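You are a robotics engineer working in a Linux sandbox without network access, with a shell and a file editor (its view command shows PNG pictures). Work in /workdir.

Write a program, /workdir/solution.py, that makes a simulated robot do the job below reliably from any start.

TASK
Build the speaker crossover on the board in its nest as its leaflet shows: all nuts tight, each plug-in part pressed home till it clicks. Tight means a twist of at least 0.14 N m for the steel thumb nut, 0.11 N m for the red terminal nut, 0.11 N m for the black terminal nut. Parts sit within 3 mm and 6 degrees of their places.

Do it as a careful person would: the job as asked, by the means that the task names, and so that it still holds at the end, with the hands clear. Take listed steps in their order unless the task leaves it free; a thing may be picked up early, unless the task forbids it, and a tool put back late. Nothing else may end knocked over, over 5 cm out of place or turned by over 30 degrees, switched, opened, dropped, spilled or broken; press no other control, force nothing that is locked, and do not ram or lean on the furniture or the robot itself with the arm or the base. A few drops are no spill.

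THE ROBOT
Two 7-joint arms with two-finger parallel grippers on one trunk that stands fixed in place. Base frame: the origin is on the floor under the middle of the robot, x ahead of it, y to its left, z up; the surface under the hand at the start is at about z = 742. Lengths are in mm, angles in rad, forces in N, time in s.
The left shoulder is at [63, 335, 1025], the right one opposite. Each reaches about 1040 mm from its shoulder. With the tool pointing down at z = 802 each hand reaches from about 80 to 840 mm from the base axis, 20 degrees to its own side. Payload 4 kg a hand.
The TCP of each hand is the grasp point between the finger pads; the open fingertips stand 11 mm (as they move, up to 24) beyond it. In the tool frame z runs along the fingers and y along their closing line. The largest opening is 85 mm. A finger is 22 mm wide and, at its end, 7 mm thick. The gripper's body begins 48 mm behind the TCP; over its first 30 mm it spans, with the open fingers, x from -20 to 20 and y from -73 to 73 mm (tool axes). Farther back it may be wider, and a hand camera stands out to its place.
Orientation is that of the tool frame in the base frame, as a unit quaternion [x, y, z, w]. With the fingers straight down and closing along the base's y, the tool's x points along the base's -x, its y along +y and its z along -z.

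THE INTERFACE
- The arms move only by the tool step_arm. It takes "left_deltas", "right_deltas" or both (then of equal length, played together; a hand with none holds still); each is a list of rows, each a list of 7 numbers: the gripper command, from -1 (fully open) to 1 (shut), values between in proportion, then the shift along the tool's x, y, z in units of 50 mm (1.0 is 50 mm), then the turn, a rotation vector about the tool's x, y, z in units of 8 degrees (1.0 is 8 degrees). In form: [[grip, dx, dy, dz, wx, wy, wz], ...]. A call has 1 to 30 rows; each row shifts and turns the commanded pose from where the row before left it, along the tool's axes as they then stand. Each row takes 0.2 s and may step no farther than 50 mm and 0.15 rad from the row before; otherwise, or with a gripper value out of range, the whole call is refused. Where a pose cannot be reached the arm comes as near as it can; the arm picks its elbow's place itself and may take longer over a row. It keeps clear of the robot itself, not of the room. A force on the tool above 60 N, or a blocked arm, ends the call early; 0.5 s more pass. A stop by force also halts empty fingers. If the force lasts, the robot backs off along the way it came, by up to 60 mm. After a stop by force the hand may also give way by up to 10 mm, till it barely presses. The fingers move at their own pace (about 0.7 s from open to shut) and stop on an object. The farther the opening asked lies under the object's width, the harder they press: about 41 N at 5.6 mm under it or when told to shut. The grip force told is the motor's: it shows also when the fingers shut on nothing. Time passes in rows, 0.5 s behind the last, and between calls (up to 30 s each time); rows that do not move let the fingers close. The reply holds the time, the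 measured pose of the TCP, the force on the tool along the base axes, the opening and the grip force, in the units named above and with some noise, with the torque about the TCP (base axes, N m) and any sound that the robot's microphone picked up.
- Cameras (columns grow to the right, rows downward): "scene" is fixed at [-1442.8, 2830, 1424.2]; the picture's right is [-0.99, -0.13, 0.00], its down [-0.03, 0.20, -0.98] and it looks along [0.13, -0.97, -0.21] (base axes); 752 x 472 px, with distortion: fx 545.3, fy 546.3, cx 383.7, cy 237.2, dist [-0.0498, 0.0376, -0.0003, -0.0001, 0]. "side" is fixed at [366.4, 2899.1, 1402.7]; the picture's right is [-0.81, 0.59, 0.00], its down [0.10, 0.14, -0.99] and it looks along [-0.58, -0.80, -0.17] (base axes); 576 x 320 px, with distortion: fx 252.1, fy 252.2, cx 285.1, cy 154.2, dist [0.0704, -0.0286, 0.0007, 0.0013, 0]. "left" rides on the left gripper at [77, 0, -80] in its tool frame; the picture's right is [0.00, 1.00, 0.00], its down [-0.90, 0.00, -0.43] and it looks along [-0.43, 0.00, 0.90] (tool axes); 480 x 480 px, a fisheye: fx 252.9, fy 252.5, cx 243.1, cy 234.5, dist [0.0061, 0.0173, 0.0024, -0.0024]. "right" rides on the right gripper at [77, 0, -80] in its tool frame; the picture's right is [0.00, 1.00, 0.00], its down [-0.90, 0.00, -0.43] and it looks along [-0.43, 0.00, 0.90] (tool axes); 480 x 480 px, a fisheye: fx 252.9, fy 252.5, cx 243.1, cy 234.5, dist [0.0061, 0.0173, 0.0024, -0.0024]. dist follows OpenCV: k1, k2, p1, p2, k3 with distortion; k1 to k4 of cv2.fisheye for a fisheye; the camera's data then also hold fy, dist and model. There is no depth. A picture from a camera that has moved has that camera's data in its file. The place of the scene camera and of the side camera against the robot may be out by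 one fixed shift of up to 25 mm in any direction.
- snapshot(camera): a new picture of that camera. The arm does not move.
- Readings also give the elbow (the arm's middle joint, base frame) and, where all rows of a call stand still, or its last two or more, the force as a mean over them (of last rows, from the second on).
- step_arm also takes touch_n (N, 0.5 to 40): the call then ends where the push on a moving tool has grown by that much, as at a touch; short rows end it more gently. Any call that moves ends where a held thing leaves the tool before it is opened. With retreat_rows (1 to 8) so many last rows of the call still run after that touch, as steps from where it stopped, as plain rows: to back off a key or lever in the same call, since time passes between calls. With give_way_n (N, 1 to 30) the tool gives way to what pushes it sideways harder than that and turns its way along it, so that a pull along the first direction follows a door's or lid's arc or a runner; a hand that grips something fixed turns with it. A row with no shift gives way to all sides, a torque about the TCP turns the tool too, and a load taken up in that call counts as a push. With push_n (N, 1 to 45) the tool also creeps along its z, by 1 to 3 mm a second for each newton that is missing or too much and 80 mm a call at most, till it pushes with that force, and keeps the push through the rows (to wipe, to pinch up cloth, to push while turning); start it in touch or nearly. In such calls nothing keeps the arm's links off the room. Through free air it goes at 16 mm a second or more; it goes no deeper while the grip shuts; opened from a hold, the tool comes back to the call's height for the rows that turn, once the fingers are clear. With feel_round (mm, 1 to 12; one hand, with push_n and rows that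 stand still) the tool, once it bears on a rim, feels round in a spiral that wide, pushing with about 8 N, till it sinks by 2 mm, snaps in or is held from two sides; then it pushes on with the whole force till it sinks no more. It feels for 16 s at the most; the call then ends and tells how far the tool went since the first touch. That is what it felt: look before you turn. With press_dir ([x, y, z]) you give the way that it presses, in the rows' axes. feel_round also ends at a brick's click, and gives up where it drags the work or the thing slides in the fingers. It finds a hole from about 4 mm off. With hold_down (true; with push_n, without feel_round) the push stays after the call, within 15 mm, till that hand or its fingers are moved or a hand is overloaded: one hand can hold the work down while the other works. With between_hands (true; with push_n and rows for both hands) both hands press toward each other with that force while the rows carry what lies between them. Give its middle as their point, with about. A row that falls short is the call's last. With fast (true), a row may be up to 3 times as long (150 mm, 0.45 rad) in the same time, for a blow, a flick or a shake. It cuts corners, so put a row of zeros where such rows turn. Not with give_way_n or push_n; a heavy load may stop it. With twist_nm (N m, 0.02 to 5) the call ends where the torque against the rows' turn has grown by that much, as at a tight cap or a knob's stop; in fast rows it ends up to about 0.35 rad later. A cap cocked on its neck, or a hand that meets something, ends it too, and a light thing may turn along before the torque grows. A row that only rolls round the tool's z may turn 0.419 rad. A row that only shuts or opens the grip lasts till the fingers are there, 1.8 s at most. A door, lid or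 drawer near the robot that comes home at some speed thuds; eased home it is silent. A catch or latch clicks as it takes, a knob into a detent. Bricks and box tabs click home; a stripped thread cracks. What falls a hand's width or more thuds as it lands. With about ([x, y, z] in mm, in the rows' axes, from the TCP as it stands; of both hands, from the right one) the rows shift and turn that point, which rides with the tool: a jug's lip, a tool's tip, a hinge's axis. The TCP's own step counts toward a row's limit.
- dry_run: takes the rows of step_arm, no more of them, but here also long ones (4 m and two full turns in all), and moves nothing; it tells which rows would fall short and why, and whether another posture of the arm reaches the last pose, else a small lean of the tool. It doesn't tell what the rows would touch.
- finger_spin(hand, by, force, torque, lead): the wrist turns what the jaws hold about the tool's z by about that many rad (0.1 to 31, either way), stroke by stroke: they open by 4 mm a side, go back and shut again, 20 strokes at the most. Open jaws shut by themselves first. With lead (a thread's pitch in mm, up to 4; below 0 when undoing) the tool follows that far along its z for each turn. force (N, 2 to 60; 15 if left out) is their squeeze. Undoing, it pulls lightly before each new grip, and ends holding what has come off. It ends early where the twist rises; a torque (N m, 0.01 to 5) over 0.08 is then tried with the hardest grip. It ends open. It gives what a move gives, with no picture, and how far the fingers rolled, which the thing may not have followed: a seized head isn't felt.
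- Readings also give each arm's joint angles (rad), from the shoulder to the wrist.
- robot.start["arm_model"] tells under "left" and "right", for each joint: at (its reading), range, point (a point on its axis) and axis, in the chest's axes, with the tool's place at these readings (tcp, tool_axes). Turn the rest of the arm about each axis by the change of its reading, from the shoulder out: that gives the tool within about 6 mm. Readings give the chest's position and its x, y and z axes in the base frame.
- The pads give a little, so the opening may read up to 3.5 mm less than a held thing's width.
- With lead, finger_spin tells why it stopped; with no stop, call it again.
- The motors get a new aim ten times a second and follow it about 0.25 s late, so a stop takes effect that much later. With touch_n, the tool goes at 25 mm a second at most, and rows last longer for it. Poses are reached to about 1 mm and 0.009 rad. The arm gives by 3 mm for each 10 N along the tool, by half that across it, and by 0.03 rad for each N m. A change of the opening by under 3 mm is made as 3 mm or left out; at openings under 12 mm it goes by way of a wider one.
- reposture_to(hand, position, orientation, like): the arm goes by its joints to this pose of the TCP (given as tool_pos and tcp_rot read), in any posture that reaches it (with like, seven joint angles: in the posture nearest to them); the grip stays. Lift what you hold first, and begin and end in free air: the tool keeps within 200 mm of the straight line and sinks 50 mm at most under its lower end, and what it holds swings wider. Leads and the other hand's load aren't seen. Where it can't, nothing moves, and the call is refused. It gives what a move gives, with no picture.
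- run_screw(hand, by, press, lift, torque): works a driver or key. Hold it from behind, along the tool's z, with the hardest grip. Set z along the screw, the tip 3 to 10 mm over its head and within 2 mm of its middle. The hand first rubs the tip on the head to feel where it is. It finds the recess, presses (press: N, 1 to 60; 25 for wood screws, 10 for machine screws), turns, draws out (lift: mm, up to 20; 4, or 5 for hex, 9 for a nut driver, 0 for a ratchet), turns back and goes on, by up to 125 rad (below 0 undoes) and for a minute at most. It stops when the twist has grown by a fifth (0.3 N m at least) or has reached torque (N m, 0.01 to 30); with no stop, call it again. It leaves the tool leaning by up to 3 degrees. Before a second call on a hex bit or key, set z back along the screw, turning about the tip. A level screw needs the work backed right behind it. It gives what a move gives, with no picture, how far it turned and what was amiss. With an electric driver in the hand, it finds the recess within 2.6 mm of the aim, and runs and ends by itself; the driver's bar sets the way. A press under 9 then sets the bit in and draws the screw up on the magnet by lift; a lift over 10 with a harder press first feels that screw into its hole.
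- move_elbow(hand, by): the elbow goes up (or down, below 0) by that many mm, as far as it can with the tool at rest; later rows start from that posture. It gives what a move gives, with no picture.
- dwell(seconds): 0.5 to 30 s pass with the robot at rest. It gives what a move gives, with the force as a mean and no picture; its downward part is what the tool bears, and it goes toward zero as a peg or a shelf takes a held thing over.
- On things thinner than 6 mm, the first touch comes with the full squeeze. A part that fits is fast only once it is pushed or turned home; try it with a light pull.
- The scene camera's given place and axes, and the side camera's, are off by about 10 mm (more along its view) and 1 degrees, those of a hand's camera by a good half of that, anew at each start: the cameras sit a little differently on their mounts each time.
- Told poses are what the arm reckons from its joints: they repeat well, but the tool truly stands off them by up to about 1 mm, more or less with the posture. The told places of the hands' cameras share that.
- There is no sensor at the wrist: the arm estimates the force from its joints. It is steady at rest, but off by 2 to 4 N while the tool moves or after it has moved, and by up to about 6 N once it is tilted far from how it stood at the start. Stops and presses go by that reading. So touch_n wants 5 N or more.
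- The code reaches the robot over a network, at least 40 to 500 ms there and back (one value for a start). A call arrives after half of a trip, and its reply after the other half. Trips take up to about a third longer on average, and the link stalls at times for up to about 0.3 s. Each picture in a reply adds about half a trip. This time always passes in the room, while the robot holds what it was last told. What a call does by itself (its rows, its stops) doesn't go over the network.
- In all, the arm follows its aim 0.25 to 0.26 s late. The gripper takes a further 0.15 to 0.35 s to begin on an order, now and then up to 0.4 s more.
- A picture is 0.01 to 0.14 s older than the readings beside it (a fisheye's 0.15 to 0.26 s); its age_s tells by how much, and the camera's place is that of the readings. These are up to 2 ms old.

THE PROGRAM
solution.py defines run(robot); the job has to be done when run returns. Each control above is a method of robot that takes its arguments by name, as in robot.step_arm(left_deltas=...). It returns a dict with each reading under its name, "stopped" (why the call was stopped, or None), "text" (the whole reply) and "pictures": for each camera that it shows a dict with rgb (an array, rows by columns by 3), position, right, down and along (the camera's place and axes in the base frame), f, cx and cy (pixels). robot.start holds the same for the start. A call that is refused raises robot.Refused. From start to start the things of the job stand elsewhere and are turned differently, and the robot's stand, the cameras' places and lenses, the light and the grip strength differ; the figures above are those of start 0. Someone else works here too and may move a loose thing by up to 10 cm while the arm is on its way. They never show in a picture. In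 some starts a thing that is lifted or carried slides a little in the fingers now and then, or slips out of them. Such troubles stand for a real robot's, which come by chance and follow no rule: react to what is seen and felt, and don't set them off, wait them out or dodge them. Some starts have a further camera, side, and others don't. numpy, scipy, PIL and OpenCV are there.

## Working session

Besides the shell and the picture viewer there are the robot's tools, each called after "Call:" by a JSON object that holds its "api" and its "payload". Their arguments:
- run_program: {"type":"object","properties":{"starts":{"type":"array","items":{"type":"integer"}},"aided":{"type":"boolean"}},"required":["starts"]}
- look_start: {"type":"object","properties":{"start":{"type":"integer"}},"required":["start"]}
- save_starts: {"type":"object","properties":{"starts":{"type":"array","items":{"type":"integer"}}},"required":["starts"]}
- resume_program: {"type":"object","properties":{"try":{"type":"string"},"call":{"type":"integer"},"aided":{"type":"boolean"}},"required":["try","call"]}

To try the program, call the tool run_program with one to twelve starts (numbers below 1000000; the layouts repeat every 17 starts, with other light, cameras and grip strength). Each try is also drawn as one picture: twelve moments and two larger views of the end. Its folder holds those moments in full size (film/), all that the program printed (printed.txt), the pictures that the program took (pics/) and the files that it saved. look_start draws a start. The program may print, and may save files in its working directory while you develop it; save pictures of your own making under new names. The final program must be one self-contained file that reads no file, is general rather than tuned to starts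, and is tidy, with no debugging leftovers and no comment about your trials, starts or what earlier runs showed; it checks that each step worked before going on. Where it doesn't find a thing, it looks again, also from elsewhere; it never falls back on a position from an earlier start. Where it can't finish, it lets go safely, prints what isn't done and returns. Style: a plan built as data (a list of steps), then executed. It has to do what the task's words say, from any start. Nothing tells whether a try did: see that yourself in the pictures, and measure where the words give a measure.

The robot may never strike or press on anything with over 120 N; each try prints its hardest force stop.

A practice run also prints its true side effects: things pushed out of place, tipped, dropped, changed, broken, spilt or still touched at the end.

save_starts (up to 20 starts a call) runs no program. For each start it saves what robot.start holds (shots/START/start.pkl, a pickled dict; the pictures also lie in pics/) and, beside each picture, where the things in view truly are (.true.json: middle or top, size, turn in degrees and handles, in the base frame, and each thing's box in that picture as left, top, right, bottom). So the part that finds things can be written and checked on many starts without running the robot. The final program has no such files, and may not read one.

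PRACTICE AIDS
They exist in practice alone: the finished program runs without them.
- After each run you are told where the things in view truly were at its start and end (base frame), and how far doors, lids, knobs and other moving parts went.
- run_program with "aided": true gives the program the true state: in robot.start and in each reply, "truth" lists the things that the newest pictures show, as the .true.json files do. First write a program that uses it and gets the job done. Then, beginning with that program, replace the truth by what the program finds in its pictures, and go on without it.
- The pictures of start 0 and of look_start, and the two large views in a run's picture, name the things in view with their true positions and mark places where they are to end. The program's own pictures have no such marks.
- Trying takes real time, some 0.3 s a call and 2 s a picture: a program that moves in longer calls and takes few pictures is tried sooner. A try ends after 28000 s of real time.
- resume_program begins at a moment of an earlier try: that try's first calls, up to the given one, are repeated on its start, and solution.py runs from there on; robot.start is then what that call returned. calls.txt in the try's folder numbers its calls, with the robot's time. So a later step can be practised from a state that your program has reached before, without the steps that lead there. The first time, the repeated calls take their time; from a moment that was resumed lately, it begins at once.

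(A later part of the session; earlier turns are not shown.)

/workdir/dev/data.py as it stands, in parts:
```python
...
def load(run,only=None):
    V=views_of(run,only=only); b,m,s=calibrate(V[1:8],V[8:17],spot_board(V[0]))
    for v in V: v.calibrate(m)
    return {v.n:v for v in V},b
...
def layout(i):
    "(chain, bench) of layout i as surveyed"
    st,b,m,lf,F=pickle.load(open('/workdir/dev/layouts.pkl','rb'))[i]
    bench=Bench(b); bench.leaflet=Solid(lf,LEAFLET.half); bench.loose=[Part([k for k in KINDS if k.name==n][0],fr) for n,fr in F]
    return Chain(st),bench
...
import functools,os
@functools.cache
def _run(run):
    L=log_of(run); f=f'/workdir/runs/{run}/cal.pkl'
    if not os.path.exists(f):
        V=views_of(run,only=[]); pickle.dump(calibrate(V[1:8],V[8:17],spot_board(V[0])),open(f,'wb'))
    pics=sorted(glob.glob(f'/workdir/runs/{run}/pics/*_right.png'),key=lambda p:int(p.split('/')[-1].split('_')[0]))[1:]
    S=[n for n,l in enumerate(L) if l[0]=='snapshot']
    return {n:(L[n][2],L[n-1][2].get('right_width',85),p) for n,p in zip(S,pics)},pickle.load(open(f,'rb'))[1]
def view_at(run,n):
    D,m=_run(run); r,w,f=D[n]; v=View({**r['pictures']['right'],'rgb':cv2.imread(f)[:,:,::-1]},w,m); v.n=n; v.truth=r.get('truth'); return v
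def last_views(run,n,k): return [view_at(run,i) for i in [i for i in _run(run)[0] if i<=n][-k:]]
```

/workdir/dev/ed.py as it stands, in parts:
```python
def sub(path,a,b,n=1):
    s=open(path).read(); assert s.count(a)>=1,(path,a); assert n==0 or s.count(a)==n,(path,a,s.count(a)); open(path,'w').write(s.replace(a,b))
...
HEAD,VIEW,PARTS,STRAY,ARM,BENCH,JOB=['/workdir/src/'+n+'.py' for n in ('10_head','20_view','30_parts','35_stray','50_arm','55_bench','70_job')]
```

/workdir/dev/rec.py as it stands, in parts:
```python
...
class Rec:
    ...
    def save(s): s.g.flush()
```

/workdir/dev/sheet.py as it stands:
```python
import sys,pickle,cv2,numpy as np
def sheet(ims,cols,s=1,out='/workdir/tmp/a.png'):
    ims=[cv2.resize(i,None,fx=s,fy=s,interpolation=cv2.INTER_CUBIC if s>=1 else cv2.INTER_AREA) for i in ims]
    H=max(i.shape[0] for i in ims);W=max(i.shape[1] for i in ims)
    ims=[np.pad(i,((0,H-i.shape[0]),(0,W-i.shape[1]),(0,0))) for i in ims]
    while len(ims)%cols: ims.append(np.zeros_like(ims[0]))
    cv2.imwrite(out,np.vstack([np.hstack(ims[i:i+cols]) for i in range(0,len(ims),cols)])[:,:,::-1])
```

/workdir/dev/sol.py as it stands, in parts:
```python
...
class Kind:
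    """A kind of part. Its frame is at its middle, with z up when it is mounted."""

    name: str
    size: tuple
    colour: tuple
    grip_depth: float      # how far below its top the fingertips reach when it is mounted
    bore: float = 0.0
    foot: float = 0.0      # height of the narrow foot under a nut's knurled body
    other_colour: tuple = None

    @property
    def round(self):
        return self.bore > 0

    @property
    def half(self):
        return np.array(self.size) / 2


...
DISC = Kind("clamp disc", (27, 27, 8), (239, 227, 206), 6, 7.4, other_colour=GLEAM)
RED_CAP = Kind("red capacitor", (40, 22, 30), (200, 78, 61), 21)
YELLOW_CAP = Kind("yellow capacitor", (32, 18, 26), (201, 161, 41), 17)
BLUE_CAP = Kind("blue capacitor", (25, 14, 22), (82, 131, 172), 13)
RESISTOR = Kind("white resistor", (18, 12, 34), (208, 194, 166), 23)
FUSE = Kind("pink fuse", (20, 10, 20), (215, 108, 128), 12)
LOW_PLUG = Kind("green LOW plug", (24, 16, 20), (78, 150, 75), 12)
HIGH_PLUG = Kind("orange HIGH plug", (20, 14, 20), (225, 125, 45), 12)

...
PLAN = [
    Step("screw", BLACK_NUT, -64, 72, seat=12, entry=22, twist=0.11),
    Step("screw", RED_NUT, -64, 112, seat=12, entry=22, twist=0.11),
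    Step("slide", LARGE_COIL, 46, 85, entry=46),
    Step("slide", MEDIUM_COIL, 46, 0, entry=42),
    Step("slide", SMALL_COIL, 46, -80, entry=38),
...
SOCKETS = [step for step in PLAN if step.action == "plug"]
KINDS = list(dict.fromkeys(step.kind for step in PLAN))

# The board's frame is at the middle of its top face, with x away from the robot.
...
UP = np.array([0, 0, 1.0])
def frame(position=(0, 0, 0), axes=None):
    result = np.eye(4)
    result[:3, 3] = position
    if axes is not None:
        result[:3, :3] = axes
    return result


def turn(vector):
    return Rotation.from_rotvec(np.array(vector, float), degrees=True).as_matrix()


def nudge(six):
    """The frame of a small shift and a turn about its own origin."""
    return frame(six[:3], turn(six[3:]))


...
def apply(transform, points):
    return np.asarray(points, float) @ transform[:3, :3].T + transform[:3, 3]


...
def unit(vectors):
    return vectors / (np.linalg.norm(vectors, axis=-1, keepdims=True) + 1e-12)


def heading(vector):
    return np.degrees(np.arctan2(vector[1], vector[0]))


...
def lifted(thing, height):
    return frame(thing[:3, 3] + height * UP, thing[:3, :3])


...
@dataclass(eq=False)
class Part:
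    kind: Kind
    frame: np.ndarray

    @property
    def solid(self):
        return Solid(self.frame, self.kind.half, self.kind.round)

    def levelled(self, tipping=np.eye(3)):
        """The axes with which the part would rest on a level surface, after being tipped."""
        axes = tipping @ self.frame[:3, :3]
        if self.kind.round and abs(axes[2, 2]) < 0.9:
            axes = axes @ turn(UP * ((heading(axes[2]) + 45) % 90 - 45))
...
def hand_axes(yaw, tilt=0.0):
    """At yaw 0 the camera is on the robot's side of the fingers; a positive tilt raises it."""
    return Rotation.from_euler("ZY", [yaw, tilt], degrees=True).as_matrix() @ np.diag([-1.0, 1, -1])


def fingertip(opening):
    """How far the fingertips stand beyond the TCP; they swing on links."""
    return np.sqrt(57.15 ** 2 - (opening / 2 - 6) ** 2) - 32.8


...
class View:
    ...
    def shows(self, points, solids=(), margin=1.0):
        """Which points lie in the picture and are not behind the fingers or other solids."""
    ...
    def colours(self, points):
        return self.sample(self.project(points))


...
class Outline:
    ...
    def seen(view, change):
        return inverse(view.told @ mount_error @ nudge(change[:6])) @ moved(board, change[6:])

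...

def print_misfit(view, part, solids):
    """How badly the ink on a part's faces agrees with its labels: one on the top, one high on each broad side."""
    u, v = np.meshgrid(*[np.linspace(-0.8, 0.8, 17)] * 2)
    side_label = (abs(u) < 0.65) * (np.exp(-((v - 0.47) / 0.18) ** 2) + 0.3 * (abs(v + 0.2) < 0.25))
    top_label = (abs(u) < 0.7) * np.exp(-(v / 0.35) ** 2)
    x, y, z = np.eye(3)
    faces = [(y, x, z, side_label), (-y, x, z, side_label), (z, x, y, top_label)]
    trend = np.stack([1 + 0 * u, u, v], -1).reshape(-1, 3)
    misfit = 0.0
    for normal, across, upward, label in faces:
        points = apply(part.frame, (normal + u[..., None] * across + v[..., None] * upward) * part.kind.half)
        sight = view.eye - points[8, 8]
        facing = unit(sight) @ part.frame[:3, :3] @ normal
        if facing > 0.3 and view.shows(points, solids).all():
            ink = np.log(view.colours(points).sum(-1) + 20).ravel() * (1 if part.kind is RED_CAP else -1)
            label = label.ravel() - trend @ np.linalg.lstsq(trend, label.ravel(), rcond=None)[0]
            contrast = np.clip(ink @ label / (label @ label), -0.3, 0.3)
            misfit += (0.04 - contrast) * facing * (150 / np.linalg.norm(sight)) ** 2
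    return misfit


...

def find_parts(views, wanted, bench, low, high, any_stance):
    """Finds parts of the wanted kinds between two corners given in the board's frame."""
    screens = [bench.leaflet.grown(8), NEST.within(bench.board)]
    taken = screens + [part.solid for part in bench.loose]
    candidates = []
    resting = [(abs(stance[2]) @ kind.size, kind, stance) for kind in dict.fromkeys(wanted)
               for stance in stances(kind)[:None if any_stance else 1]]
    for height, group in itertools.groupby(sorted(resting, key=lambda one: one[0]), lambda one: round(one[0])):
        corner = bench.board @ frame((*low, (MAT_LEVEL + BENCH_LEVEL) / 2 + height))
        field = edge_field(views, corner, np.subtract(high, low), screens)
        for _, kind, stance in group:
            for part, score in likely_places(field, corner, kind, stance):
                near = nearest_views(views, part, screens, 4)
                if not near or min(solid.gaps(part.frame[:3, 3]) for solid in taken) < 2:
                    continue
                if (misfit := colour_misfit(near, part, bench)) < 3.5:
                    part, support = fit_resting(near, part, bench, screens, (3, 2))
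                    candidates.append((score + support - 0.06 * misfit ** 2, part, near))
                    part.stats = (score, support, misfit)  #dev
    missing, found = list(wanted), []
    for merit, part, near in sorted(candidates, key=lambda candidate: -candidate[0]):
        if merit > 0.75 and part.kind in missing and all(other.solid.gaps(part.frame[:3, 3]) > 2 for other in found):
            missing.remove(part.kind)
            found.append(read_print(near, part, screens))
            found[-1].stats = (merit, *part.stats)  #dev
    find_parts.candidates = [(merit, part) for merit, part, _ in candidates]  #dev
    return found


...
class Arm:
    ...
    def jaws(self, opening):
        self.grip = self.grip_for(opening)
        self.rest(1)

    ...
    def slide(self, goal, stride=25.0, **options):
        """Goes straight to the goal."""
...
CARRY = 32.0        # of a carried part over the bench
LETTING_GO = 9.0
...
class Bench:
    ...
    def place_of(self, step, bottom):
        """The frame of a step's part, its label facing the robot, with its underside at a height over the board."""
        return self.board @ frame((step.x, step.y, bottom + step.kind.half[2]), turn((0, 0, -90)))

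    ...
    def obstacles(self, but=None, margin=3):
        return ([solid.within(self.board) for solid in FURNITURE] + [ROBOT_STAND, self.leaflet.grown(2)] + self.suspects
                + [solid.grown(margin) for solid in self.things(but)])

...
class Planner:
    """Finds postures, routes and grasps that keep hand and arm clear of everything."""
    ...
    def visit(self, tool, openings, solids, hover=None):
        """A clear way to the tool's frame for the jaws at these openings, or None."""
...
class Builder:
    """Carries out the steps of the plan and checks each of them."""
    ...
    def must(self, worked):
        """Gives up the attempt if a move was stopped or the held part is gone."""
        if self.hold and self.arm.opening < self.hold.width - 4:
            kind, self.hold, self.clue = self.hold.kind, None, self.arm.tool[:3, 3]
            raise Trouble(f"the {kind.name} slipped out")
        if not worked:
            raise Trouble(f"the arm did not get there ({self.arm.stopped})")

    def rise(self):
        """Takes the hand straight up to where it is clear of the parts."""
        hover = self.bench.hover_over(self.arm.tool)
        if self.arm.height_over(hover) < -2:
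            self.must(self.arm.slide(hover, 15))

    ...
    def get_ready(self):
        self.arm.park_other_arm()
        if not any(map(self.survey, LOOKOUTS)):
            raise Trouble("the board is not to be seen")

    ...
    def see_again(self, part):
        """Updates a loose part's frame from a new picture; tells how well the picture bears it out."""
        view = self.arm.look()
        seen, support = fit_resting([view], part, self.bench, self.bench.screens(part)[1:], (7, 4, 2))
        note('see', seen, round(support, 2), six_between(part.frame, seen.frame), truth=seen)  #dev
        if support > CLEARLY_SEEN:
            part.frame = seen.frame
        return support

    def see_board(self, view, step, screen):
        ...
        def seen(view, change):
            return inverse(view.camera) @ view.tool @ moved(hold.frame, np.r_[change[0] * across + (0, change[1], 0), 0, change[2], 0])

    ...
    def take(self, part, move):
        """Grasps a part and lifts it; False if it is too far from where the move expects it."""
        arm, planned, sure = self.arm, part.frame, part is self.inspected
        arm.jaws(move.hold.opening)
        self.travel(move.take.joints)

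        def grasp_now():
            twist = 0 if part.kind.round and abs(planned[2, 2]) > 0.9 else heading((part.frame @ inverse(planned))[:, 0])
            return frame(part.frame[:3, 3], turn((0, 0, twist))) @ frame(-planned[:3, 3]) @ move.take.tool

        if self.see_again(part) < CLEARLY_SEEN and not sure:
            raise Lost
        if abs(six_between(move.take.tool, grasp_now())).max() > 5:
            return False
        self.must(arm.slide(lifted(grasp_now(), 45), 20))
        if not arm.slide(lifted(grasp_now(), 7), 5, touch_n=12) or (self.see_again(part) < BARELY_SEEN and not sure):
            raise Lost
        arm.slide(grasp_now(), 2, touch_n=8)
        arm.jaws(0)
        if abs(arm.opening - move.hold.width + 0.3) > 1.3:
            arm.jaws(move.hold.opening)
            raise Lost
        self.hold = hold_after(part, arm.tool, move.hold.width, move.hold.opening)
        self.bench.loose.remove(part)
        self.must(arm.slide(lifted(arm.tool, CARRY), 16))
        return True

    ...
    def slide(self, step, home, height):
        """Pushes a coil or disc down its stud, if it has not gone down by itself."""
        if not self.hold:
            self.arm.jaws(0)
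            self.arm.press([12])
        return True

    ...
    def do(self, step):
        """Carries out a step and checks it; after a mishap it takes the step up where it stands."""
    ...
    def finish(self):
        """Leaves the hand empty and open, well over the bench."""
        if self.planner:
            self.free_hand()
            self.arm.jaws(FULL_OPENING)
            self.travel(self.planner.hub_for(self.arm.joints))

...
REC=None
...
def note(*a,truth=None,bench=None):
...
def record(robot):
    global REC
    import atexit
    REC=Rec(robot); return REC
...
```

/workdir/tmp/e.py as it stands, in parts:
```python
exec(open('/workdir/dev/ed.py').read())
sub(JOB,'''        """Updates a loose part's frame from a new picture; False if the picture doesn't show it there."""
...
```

```bash
cd /workdir; cat src/50_arm.py src/35_stray.py; cat dev/x_stress.py dev/build.sh
```

```text
# ------------------------------------------------------------------ the arm's shape


class Chain:
    """The kinematics of the right arm."""

    def __init__(self, start):
        model, chest = start["arm_model"]["right"], np.array(start["chest position"])
        self.home = np.array(model["at"])
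        self.limits = np.array(model["range"])
        self.points = model["point"] + chest
        self.axes = unit(np.array(model["axis"], float))
        self.tool = frame(model["tcp"] + chest, nearest_axes(model["tool_axes"]))
        self.shoulder = self.points[1]
        self.upper_arm, self.forearm = np.linalg.norm(np.diff(self.points[1::2], axis=0), axis=1)
        self.wrist = apply(inverse(self.tool), self.points[5])

    def forward(self, joints):
        """The tool's frame, and a point on each joint's axis with that axis."""
        turns = Rotation.from_rotvec(self.axes * (joints - self.home)[:, None]).as_matrix()
        link, points, axes = np.eye(4), [], []
        for point, axis, axes_turned in zip(self.points, self.axes, turns):
            points.append(apply(link, point))
            axes.append(link[:3, :3] @ axis)
            link = link @ frame(point - axes_turned @ point, axes_turned)
        return link @ self.tool, np.array(points), np.array(axes)

    def settle(self, joints, goal, free=slice(None)):
        """The joints that reach the goal by the least motion, as the robot picks them; or None."""
        joints = joints.copy()
        for _ in range(25):
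            tool, points, axes = self.forward(joints)
            error = np.r_[(goal[:3, 3] - tool[:3, 3]) / 1000,
                          Rotation.from_matrix(goal[:3, :3] @ tool[:3, :3].T).as_rotvec()]
            if abs(error).max() < 3e-4:
                return (joints + np.pi) % (2 * np.pi) - np.pi
            rates = np.vstack([np.cross(axes, tool[:3, 3] - points).T / 1000, axes.T])[:, free]
            step = rates.T @ np.linalg.solve(rates @ rates.T + 1e-4 * np.eye(6), error)
            joints[free] += step / max(1, 2 * abs(step).max())
        return None

    def comfortable(self, joints):
        """Whether the joints are off their limits, and elbow and wrist are not straight."""
        return (joints is not None and joints[3] > 0.25 and joints[5] > 0.4
                and (abs(joints - self.limits.mean(1)) < np.ptp(self.limits, axis=1) / 2 - 0.06).all())

    def posture(self, goal, swing):
        """Joints for the goal with the elbow up and the upper arm rolled by `swing`; or None."""
        wrist = apply(goal, self.wrist) - self.shoulder
        distance = np.linalg.norm(wrist)
        bend = (distance ** 2 - self.upper_arm ** 2 - self.forearm ** 2) / (2 * self.upper_arm * self.forearm)
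        if not -0.85 < bend < 0.98:
            return None
        elbow = np.arccos(bend)
        lean = np.arccos(wrist[2] / distance) - np.arcsin(self.forearm * np.sin(elbow) / distance)
        joints = np.array([np.arctan2(wrist[1], wrist[0]), lean, swing, elbow, 0, 1, 0])
        tool = self.forward(joints)[0]
        joints[6] = np.radians(heading(-goal[:3, 0]) - heading(-tool[:3, 0]))
        joints = self.settle((joints + np.pi) % (2 * np.pi) - np.pi, goal, [0, 1, 3, 4, 5, 6])
        return joints if self.comfortable(joints) else None

    def follow(self, joints, goals):
        """The joints along a path of rows; None where it gets uncomfortable."""
        path = []
        for goal in goals:
            after = self.settle(joints, goal)
            if not self.comfortable(after) or abs(after - joints).max() > 0.6:
                return None
            path.append(joints := after)
        return path

    def links(self, joints):
        """The tool's frame, and points along the upper arm, forearm and wrist."""
        tool, points, _ = self.forward(joints)
        corners = [points[1], points[3], points[5], apply(tool, (0, 0, -190))]
        return tool, np.vstack([np.linspace(start, end, 9) for start, end in zip(corners, corners[1:])])


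LINK_RADIUS = 62.0


def is_clear(points, room, solids):
    """Whether every point has its room from every solid."""
    low, high = points.min(0), points.max(0)
    for solid in solids:
        middle = solid.frame[:3, 3]
        reach = abs(solid.frame[:3, :3]) @ solid.half + np.max(room)
        if ((middle + reach > low) & (middle - reach < high)).all() and (solid.gaps(points) < room).any():
            return False
    return True


def hand_is_clear(tool, opening, solids):
    points, room = hand_points(round(opening))
    return is_clear(apply(tool, points), room, solids)


# ------------------------------------------------------------------ moving the arm

LEFT_PARK = (300, 500, 1100)


class Arm:
    """The right arm. Its moves tell whether they got to their goal."""

    def __init__(self, robot):
        self.robot = robot
        self.reply = robot.start
        self.chain = Chain(robot.start)
        self.grip = self.grip_for(self.opening)
        self.mount_error = np.eye(4)
        self.clicked = False

    @property
    def tool(self):
        return frame(self.reply["right_tool_pos"], Rotation.from_quat(self.reply["right_tcp_rot"]).as_matrix())

    @property
    def joints(self):
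        return np.array(self.reply["right_joint angles"])

    @property
    def opening(self):
        return self.reply["right_width"]

    @property
    def stopped(self):
        return self.reply["stopped"] or ""

    @staticmethod
    def grip_for(opening):
        return float(np.clip(1 - 2 * opening / FULL_OPENING, -1, 1))

    def call(self, control, **arguments):
        self.reply = getattr(self.robot, control)(**arguments)
        self.clicked |= any(sound in str(self.reply.get("heard")) for sound in ("snap", "click"))

    def play(self, changes, **options):
        rows = [[self.grip, *(float(value) for value in change / np.repeat((50, 8), 3))] for change in changes]
        self.call("step_arm", right_deltas=rows, **options)

    def rest(self, rows=2, **options):
        self.play(np.zeros((rows, 6)), **options)

    def jaws(self, opening):
        self.grip = self.grip_for(opening)
        self.rest(1)

    def look(self):
        """A picture, taken once the arm is at rest."""
        self.rest()
        return View(self.robot.snapshot(camera="right")["pictures"]["right"], self.opening, self.mount_error)

    def is_at(self, goal, slack):
        return abs(six_between(goal, self.tool)).max() < slack

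    def slide(self, goal, stride=25.0, **options):
        """Goes straight to the goal."""
        for _ in range(3):
            path = [self.tool, *frames_between(self.tool, goal, stride)]
            changes = [six_between(*pair) for pair in zip(path, path[1:])]
            for first in range(0, len(changes), 30):
                self.play(changes[first:first + 30], **options)
                if self.stopped:
                    return False
            if self.is_at(goal, 2):
                return True
            if np.linalg.norm(self.reply["right_contact_force"]) > 10:
                break
        return False

    def height_over(self, goal):
        return self.tool[2, 3] - goal[2, 3]

    def lower(self, goal):
        """Goes gently down to the goal and a little past it, until something is met; tells the height over it."""
        if self.height_over(goal) > 7:
            self.slide(lifted(goal, 4), 3, touch_n=8)
        for _ in range(2):
            self.slide(lifted(goal, -3), 1, touch_n=6)
            if self.height_over(goal) < 2.5:
                break
        return self.height_over(goal)

    def press(self, forces, **options):
        """Pushes along the fingers, harder each time, until something clicks; then eases off."""
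        for force in forces:
            self.rest(6, push_n=force, **options)
            if self.clicked:
                break
        self.rest(6, push_n=2)

    def swing(self, joints, splits=2):
        """Goes to a posture by its joints; where the robot finds no way, by halves and then by rows."""
        goal = self.chain.forward(joints)[0]
        try:
            self.call("reposture_to", hand="right", position=goal[:3, 3].tolist(), like=joints.tolist(),
                      orientation=Rotation.from_matrix(goal[:3, :3]).as_quat().tolist())
        except self.robot.Refused:
            note('refused', splits, self.joints.round(2), joints.round(2))  #dev
            if not splits:
                return all(self.slide(self.chain.forward(between)[0])
                           for between in np.linspace(self.joints, joints, 4)[1:])
            return self.swing((self.joints + joints) / 2, splits - 1) and self.swing(joints, splits - 1)
        return not self.stopped and self.is_at(goal, 5)

    def spin(self, angle, torque):
        """Screws what is between the jaws clockwise; tells whether the twist rose to the torque."""
        self.call("finger_spin", hand="right", by=angle, force=20, torque=torque, lead=THREAD_PITCH)
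        self.grip = self.grip_for(self.opening)
        return "rose to the torque" in self.stopped

    def park_other_arm(self):
        """Takes the left hand out of the way."""
        axes = Rotation.from_quat(self.reply["left_tcp_rot"]).as_matrix()
        way = (np.array(LEFT_PARK) - self.reply["left_tool_pos"]) @ axes
        count = int(np.linalg.norm(way) / 40) + 1
        self.call("step_arm", left_deltas=[[-1, *(way / count / 50).tolist(), 0, 0, 0]] * count)


# ------------------------------------------------------------------ seeing a part that has fallen


def colour_likelihood(colours, usual):
    """The log likelihood of colours on a surface, in any shade or glare."""
    usual = np.array(usual, float)
    spread = 0.25 ** 2 * np.outer(usual, usual) + 18 ** 2 + 5 ** 2 * np.eye(3)
    gaps = colours - 0.85 * usual - 8
    return -((gaps @ np.linalg.inv(spread) * gaps).sum(-1) + np.log(np.linalg.det(spread))) / 2


def colour_map(view, kind, bench):
    """For each pixel, from -1 to 1, how much more it looks like a kind of part than like the background."""
    colours = np.where(view.rgb > 248, 255, np.minimum(view.rgb * white_balance(view, bench), 255))
    own, other = (np.max([colour_likelihood(colours, usual) for usual in group], 0)
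                  for group in ([kind.colour, kind.other_colour or kind.colour], [BOARD_COLOUR, MAT_COLOUR, BENCH_COLOUR]))
    return np.tanh((own - np.maximum(other, -14)) / 2).astype(np.float32)


def likeness(view, image, solid):
    """The mean of a colour map over a solid."""
    return view.sample(view.project(solid.grown(-2).skin(5)), image).mean()


def colour_spots(views, kind, bench, low, high):
    """The places between two corners of the board's frame where the pictures show a kind's colour; the best first."""
    step, solids = 4.0, bench.screens()
    grid = np.stack([plane_grid(low, high, step, z) for z in np.arange(BENCH_LEVEL + 3, 60, step)])
    free = (grid[..., 2] < BENCH_LEVEL + max(kind.size)) | (NEST.gaps(grid * (1, 1, 0)) < 10)
    grid = apply(bench.board, grid)
    for solid in solids:
        free[free] = solid.gaps(grid[free]) > 1
    votes, count = np.zeros((2, *free.shape))
    for view in views:
        image = colour_map(view, kind, bench)
        lookalikes = [solid for solid in bench.things() if likeness(view, image, solid) > -0.4]
        for layer, cells in enumerate(free & (np.linalg.norm(grid - view.eye, axis=-1) < 380)):
            points = grid[layer][cells]
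            behind = view.eye + (points - view.eye) * (view.eye[2] - bench.level(view.eye)) / (view.eye[2] - points[:, 2:])
            telling = (view.shows(points, solids) & view.shows(behind, [bench.leaflet, GREY_MAT.within(bench.board), *lookalikes])
                       & (BENCH_TOP.within(bench.board).gaps(behind) < 3))
            votes[layer][cells] += telling * view.sample(view.project(grid[layer]), image)[cells][:, 0]
            count[layer][cells] += telling
    filled = np.clip(2 * votes / (count + 0.5) - 0.6, 0, 1) * (count > 1)
    bulk = ndimage.gaussian_filter(filled, np.cbrt(np.prod(kind.size)) / step / 4, mode="constant")
    peaks = (bulk == ndimage.maximum_filter(bulk, 7)) & (bulk > 0.15)
    colour_spots.bulk = -np.sort(-bulk[peaks])  #dev
    return list(grid[peaks][np.argsort(-bulk[peaks])])


def edge_matcher(view, middle, shifts, radius):
    """A function that tells how well a part at `middle` fits the picture's edges after each of the shifts."""
    distance = np.linalg.norm(middle - view.eye)
    axes = Rotation.align_vectors([middle - view.eye], [UP])[0].as_matrix()
    cells = np.rint(shifts @ axes[:, :2]).astype(int)
    reach, radius = abs(cells).max(), int(1.3 * radius)
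    half = reach + radius + 8
    field = edge_field([view], frame(middle, axes) @ frame((-half, -half, 0)), (2 * half, 2 * half), ())
    maps = [cv2.dilate(np.maximum(0, -(field * np.exp(-2j * angle)).real), np.ones((3, 3)))
            for angle in np.arange(8) * np.pi / 8]
    windows = np.lib.stride_tricks.sliding_window_view(np.float32(maps) ** 2, (2 * reach + 1,) * 2, (1, 2))

    def fits(part):
        outline = part_edges(view, part)
        points, along = (vectors @ part.frame[:3, :3].T @ axes for vectors in (outline.points, outline.along))
        rows, columns = np.rint(points[:, :2] / (1 + points[:, 2:] / distance)).astype(int).T + half - reach
        directions = np.rint(np.arctan2(along[:, 1], along[:, 0]) * 8 / np.pi).astype(int) % 8
        return windows[directions, rows, columns].mean(0)[tuple(cells.T + reach)]

    return fits


def fit_anywhere(views, kind, middle, bench):
    """The part that lies near a place, however it is turned, and how well the pictures bear it out."""
    solids, images = bench.screens(), [colour_map(view, kind, bench) for view in views]
    shifts = np.array(list(itertools.product(np.linspace(-1, 1, 17), repeat=3))) * (8 + 0.4 * kind.half.max())
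    promise = sum(view.sample(view.project(middle + shifts), cv2.GaussianBlur(image, (0, 0), 5))[:, 0]
                  for view, image in zip(views, images))
    promise = 0.15 * promise - np.any([solid.gaps(middle + shifts) < kind.half.min() - 3 for solid in solids], 0)
    matchers = [edge_matcher(view, middle, shifts, np.linalg.norm(kind.half)) for view in views]
    guesses = []
    for angles in itertools.product(range(0, 360, 15), range(0, 181 if kind.foot else 91, 15),
                                    [0] if kind.round else range(0, 180, 15)):
        if angles[1] % 180 or not angles[0]:
            axes = Rotation.from_euler("ZXZ", angles, degrees=True).as_matrix()
            scores = promise + sum(fits(Part(kind, frame(middle, axes))) for fits in matchers)
            guesses.append((scores.max(), Part(kind, frame(middle + shifts[scores.argmax()], axes))))
    results = []
    for score, part in sorted(guesses, key=lambda guess: -guess[0])[:20]:
        for reaches in ((5, 3), (3, 2)):
            part, support = fit_part(views, part, solids[1:], (3, 3, 3, 8, 8, 8), reaches)
        colour = np.mean([likeness(view, image, part.solid) for view, image in zip(views, images)])
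        results.append((part, support + 0.2 * min(colour, 0.5) - 0.05 * bench.unrest(part)))
        part.stats = (score / len(views), support, colour, bench.unrest(part))  #dev
    fit_anywhere.results = results  #dev
    part, merit = max(results, key=lambda result: result[1])
    fit_anywhere.stats = np.array(part.stats)  #dev
    return read_print(views, part, solids[1:]), merit
import random,traceback
def sabotage(self):
    if self.hold and random.SystemRandom().random()<0.05:
        note('DROP',self.hold.kind.name,(self.arm.tool@self.hold.frame)[:3,3]); self.arm.jaws(self.hold.width+9); self.arm.jaws(0); self.must(True)
Builder.sabotage=sabotage
def run(robot):
    robot=record(robot); b=Builder(robot); failed=[]
    try:
        b.get_ready()
        for i,step in enumerate(PLAN):
            if any((PLAN[j].x,PLAN[j].y)==(step.x,step.y) for j in failed): continue
            note('STEP',i,step.kind.name)
            try: b.do(step)
            except Trouble as t:
                note('FAILED',i,t); print('FAILED',i,t); failed.append(i); b.hold=None; b.arm.jaws(40); b.rise()
                if len(failed)>2: break
        b.finish()
    except Exception:
        note(traceback.format_exc()); print('CRASH',traceback.format_exc()[-300:])
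    print('failed',failed); REC.save()
#!/bin/bash
# build.sh [tail.py]: dev/sol.py = src + hooks; solution.py = that + an experiment's tail.  build.sh final: src without #dev lines
cd /workdir; cat src/*.py dev/hooks.py > dev/sol.py
if [ "$1" = final ]; then cat src/*.py | grep -v '#dev$' > solution.py; else cat dev/sol.py $1 > solution.py; fi; python3 -m py_compile solution.py
```

```bash
cd /workdir; cat dev/ed.py | head -20; cat tmp/lab_t2.py; cat tmp/plan_all.py | head -40; cat dev/x_full.py; cat dev/hooks.py
```

```text
def sub(path,a,b,n=1):
    s=open(path).read(); assert s.count(a)>=1,(path,a); assert n==0 or s.count(a)==n,(path,a,s.count(a)); open(path,'w').write(s.replace(a,b))
def between(path,a,b,new):
    s=open(path).read(); i=s.index(a); j=s.index(b,i) if b else len(s); open(path,'w').write(s[:i]+new+s[j:])
HEAD,VIEW,PARTS,STRAY,ARM,BENCH,JOB=['/workdir/src/'+n+'.py' for n in ('10_head','20_view','30_parts','35_stray','50_arm','55_bench','70_job')]
exec(open('/workdir/tmp/lab_t.py').read())
G=[];cur=None
for d in D:
    run,n,nm,st,rf,fr,v=d; e=backwards(v,Part(K[nm],fr),10,0)
    if cur is None or cur[0]!=(run,nm) or n-cur[1]>14: cur=[(run,nm),n,rf,[],[]]; G.append(cur)
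    cur[1]=n; cur[3].append(e[0]); cur[4].append(d)
ims=[]
for g in G:
    s=sum(g[3])
    if (not g[2] and s>-0.15) or (g[2] and abs(s)<0.15):
        print(g[0],g[1],g[2],np.array(g[3]),[d[3] for d in g[4]])
        row=[]
        for run,n,nm,st,rf,fr,v in g[4][:4]:
            u,w=np.meshgrid(np.linspace(-1,1,120),np.linspace(1,-1,70)); row.append(u8(v.colours(apply(fr,np.stack([u,w,1+0*u],-1)*K[nm].half))))
        ims.append(np.hstack(row+[0*row[0]]*(4-len(row))))
print(len(G),np.sort([sum(g[3]) for g in G if g[2]]))
cv2.imwrite('/workdir/tmp/a.png',np.vstack(ims)[:,:,::-1])
import sys;sys.path.insert(0,'/workdir/dev')
from data import *
def carry(pl,mv,visit,h,stats):
    start=pl.chain.settle(mv.take.joints,lifted(mv.take.tool,CARRY)); t=time.time()
    N=[]; sol.note=lambda *a: N.append(a); way=pl.carrying(start,visit,h,mv.hold)
    z=[(pl.chain.forward(j)[0]@mv.hold.frame)[2,3]-mv.hold.kind.half[2]-742 for j in way]
    low=not N
    stats.append((len(way),max(z),np.mean(z),low,time.time()-t,bool(mv.put),min(j[0] for j in way),np.abs(np.diff([start,*way],axis=0)).max(1).sum()))
    return '' if low else 'H'
def play(ch,bench,stats):
    pl=Planner(ch,bench); out=[]
    for step in PLAN:
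        part=next((p for p in bench.loose if p.kind is step.kind),None); n=0; tag=''
        while part:
            mv=pl.next_move(part); n+=1
            if mv is None: out.append(f'X[{part.kind.name}{apply(inverse(bench.board),part.frame[:3,3]).round()}]'); bench.loose.remove(part); break
            bench.loose.remove(part)
            if not mv.put:
                v=pl.mounting(step,mv.hold)
                out.append(str(n)+tag+('!' if v is None else carry(pl,mv,v,step.entry-step.seat+15,stats))); break
            tag+=carry(pl,mv,mv.put,CARRY,stats).lower()
            part=Part(part.kind,mv.put.tool@mv.hold.frame); bench.loose.append(part)
            if n>6: out.append('loop'); break
        bench.done.append(step)
    return ' '.join(out)
if __name__=='__main__':
    stats=[]
    for r in map(int,sys.argv[1:]):
        t0=time.time(); print(r,play(*layout(r),stats),round(time.time()-t0),flush=True)
    S=np.array(stats,float)
    for k in (0,1): print('put' if k else 'mount','pieces zmax zmean low cpu . j1 rad',S[S[:,5]==k].mean(0),S[S[:,5]==k].max(0),S[:,6].min())
_run=run
def run(robot):
    try: _run(robot)
    except Exception:
        import traceback; note(traceback.format_exc()); print('CRASH',traceback.format_exc()[-300:]); REC.save()
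import sys,os,pickle; sys.path.insert(0,'/workdir/dev')
from rec import Rec
np.set_printoptions(precision=2,suppress=True,linewidth=200)
exec(open('/workdir/dev/aid.py').read())
REC=None
Part.__repr__=lambda p: f"<{p.kind.name} {p.frame[:3,3].round(1)} top={p.frame[:3,2].round(2)} x={heading(p.frame[:,0]):.0f} {np.array(getattr(p,'stats',[]))}>"
def note(*a,truth=None,bench=None):
    if REC is None: return
    if bench is not None:
        with open('bench.pkl','ab') as f: pickle.dump((len(REC.log)-1,a[0],a[1],a[2:3] if a[0]=='inspected' else a[2:],bench.board,bench.leaflet.frame,[(p.kind.name,p.frame) for p in bench.loose],[PLAN.index(s) for s in bench.done]),f)
    if truth is not None:
        T=[part_of(t) for t in REC.log[-1][2].get('truth',[]) if kind_of(t['name']) is truth.kind]
        if T:
            r=min(T,key=lambda r:np.linalg.norm(r.frame[:3,3]-truth.frame[:3,3])); a=(*a,'ERR',(truth.frame[:3,3]-r.frame[:3,3]).round(1),*(['tilt',r.tilt] if a[0]=='inspected' else []))
    REC.note(*[round(float(x),2) if isinstance(x,(float,np.floating)) else x for x in a])
def record(robot):
    global REC
    import atexit
    REC=Rec(robot); return REC
colour_spots.bulk=np.zeros(0)
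```

```bash
cd /workdir; cat > tmp/e1.py <<'EOF'
exec(open('/workdir/dev/ed.py').read())
sub(HEAD,'''    other_colour: tuple = None
''','''    other_colour: tuple = None
    label: str = ""        # the text on its top
''')
for a,l in [('(200, 78, 61), 21','22 uF'),('(201, 161, 41), 17','10 uF'),('(82, 131, 172), 13','3.3 uF'),('(208, 194, 166), 23','8 R'),('(215, 108, 128), 12','4 A'),('(78, 150, 75), 12','LOW'),('(225, 125, 45), 12','HIGH')]:
    sub(HEAD,a+')',a+f', label="{l}")')
sub(HEAD,'KINDS = list(dict.fromkeys(step.kind for step in PLAN))\n','KINDS = list(dict.fromkeys(step.kind for step in PLAN))  #dev\n')
sub(HEAD,'''class Part:
    kind: Kind
    frame: np.ndarray
''','''class Part:
    kind: Kind
    frame: np.ndarray
    backwards: float = 0.0     # above zero if its label was seen to read against its frame
''')
sub(PARTS,'''def find_parts(views''','''@functools.cache
def lettering(text):
    """Patterns of a text, in the sizes that it may have on a top seen as 60 by 32 points."""
    sheet = cv2.putText(np.zeros((120, 480), np.uint8), text, (20, 90), cv2.FONT_HERSHEY_SIMPLEX, 3, 255, 10)
    left, top, width, height = cv2.boundingRect(sheet)
    letters = np.float32(sheet[top:top + height, left:left + width])
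    return [cv2.GaussianBlur(np.pad(cv2.resize(letters, size, interpolation=cv2.INTER_AREA), 2), (0, 0), 0.8)
            for size in itertools.product(range(36, 54, 2), range(10, 22, 2))]


def reads_backwards(view, part):
    """How much better the label on a part's top reads with the part turned half round."""
    u, v = np.meshgrid(np.linspace(-0.95, 0.95, 60), np.linspace(0.85, -0.85, 32))
    points = apply(part.frame, np.stack([u, v, 1 + 0 * u], -1) * part.kind.half)
    if not part.kind.label or unit(view.eye - points[16, 30]) @ part.frame[:3, 2] < 0.35 or not view.shows(points).all():
        return 0.0
    ink = ink_at(view, points, part.kind)
    ink = np.float32(ink - cv2.GaussianBlur(ink, (0, 0), 5))
    forwards, backwards = (max(cv2.matchTemplate(image, pattern, cv2.TM_CCOEFF_NORMED).max() for pattern in lettering(part.kind.label))
                           for image in (ink, cv2.flip(ink, -1)))
    return backwards - forwards


def find_parts(views''')
sub(PARTS,'''def print_misfit(view''','''def ink_at(view, points, kind):
    """How much points on a part look like its print, which is light on the red capacitor and else dark."""
    return np.log(view.colours(points).sum(-1) + 20) * (1 if kind is RED_CAP else -1)


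def print_misfit(view''')
sub(PARTS,'''ink = np.log(view.colours(points).sum(-1) + 20).ravel() * (1 if part.kind is RED_CAP else -1)''','''ink = ink_at(view, points, part.kind).ravel()''')
sub(JOB,'''            part.frame = seen.frame
        return support''','''            part.frame = seen.frame
            part.backwards += reads_backwards(view, part)
        return support''')
sub(JOB,'''        self.bench.loose.remove(part)
        self.must(arm.slide(lifted(arm.tool, CARRY), 16))''','''        note('backwards', part.backwards, not move.put)  #dev
        if part.backwards > 0 and not move.put:
            self.hold.frame = self.hold.frame @ nudge((0, 0, 0, 0, 0, 180))
        self.bench.loose.remove(part)
        self.must(arm.slide(lifted(arm.tool, CARRY), 16))''')
sub(STRAY,'''    for score, part in sorted(guesses, key=lambda guess: -guess[0])[:20]:''','''    for _, part in sorted(guesses, key=lambda guess: -guess[0])[:20]:''')
sub(STRAY,'(score / len(views), support, colour','(support, colour')
EOF
python3 tmp/e1.py; dev/build.sh dev/x_full.py; grep -n "stats" src/*.py
cat > tmp/lab_t3.py <<'EOF'
import sys;sys.path.insert(0,'/workdir/dev')
from data import *
K={k.name:k for k in KINDS}; D=pickle.load(open('/workdir/tmp/lab.pkl','rb'))
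G=[];cur=None
t=time.time()
for d in D:
    run,n,nm,st,rf,fr,v=d; v.rgb=v.rgb.astype(np.float32); e=reads_backwards(v,Part(K[nm],fr))
    if cur is None or cur[0]!=(run,nm) or n-cur[1]>14: cur=[(run,nm),n,rf,[],[]]; G.append(cur)
    cur[1]=n; cur[3].append(e)
print((time.time()-t)/len(D),len(G))
print(np.sort([sum(g[3]) for g in G if not g[2]])[-12:]); print(np.sort([sum(g[3]) for g in G if g[2]]))
EOF
python3 tmp/lab_t3.py
cat > tmp/t_spin.py <<'EOF'
import sys;sys.path.insert(0,'/workdir/dev')
from data import *
for r in range(17):
    ch,b=layout(r); pl=Planner(ch,b); out=[]
    for step in PLAN:
        part=next((p for p in b.loose if p.kind is step.kind),None)
        if part: b.loose.remove(part)
        if step.action=='plug':
            k=step.kind; place=b.place_of(step,0); o=''
            for s in (0,180):
                tool=frame(place[:3,3]+UP*(k.half[2]-k.grip_depth+fingertip(k.size[1])), turn((0,0,s+heading(b.board[:,0])))@hand_axes(90))
                o+='+' if pl.visit(tool,(k.size[1]+LETTING_GO,),b.obstacles(margin=0.5)) else '-'
            out.append(o)
        b.done.append(step)
    print(r,*out)
EOF
python3 tmp/t_spin.py
```

```text
src/30_parts.py:244:                    part.stats = (score, support, misfit)  #dev
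src/30_parts.py:250:            found[-1].stats = (merit, *part.stats)  #dev
src/35_stray.py:96:        part.stats = (support, colour, bench.unrest(part))  #dev
src/35_stray.py:99:    fit_anywhere.stats = np.array(part.stats)  #dev
src/70_job.py:110:        note('inspected', kind.name, place, part, merit, fit_anywhere.stats, truth=part, bench=self.bench)  #dev
0.02984493922725055 200
[-0.33 -0.32 -0.32 -0.31 -0.26 -0.26 -0.26 -0.25 -0.24 -0.02  0.02  0.54]
[-3.59 -1.31 -1.31 -1.23 -1.2  -1.16 -1.16 -1.14 -1.03 -0.95 -0.93 -0.89 -0.88 -0.87 -0.83 -0.82 -0.79 -0.77 -0.75 -0.73 -0.62 -0.62 -0.6  -0.58 -0.57 -0.53 -0.46 -0.43
 -0.43 -0.42 -0.41 -0.4  -0.39 -0.38 -0.37 -0.25 -0.22 -0.    0.24  0.33  0.33  0.35  0.35  0.36  0.36  0.39  0.43  0.46  0.53  0.57  0.58  0.61  0.65  0.69  0.71  0.71
  0.79  0.82  0.83  0.86  0.87  0.9   0.91  0.93  0.94  0.96  0.96  1.14  1.24  1.27]
0 ++ ++ ++ ++ ++ ++ ++ ++ ++
1 ++ ++ ++ ++ ++ ++ ++ ++ ++
2 ++ ++ ++ ++ ++ ++ ++ ++ ++
3 ++ ++ ++ ++ ++ ++ ++ ++ ++
4 ++ ++ ++ ++ ++ ++ ++ ++ ++
5 ++ ++ ++ ++ ++ ++ ++ ++ ++
6 ++ ++ ++ ++ ++ ++ ++ ++ ++
7 ++ ++ ++ ++ ++ ++ ++ ++ ++
8 ++ ++ ++ ++ ++ ++ ++ ++ ++
9 ++ ++ ++ ++ ++ ++ ++ ++ ++
10 ++ ++ ++ ++ ++ ++ ++ ++ ++
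11 ++ ++ ++ ++ ++ ++ ++ ++ ++
12 ++ ++ ++ ++ ++ ++ ++ ++ ++
13 ++ ++ ++ ++ ++ ++ ++ ++ ++
14 ++ ++ ++ ++ ++ ++ ++ ++ ++
15 ++ ++ ++ ++ ++ ++ ++ ++ ++
16 ++ ++ ++ ++ ++ ++ ++ ++ ++
```

```bash
cd /workdir; cat > dev/x_stress.py <<'EOF'
import random,traceback
RND=random.SystemRandom()
def drop(self,why):
    note('DROP',why,self.hold.kind.name,(self.arm.tool@self.hold.frame)[:3,3]); self.arm.jaws(self.hold.width+9); self.arm.jaws(0); self.must(True)
def sabotage(self):
    if self.hold and RND.random()<0.008: drop(self,'carry')
Builder.sabotage=sabotage
_see_hold=Builder.see_hold
def see_hold(self,view):
    _see_hold(self,view)
    if RND.random()<0.13: drop(self,'lineup')
Builder.see_hold=see_hold
def run(robot):
    robot=record(robot); b=Builder(robot); failed=[]
    try:
        b.get_ready()
        for i,step in enumerate(PLAN):
            if any((PLAN[j].x,PLAN[j].y)==(step.x,step.y) for j in failed): continue
            note('STEP',i,step.kind.name)
            try: b.do(step)
            except Trouble as t:
                note('FAILED',i,t); print('FAILED',i,t); failed.append(i); b.hold=None; b.arm.jaws(40); b.rise()
                if len(failed)>2: break
        b.finish()
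    except Exception:
        note(traceback.format_exc()); print('CRASH',traceback.format_exc()[-300:])
    print('failed',failed); REC.save()
EOF
dev/build.sh dev/x_stress.py; df -h /workdir | tail -1; du -sh runs
```

```text
/dev/vda        252G  6.6G   75G   9% /
4.1G	runs
```

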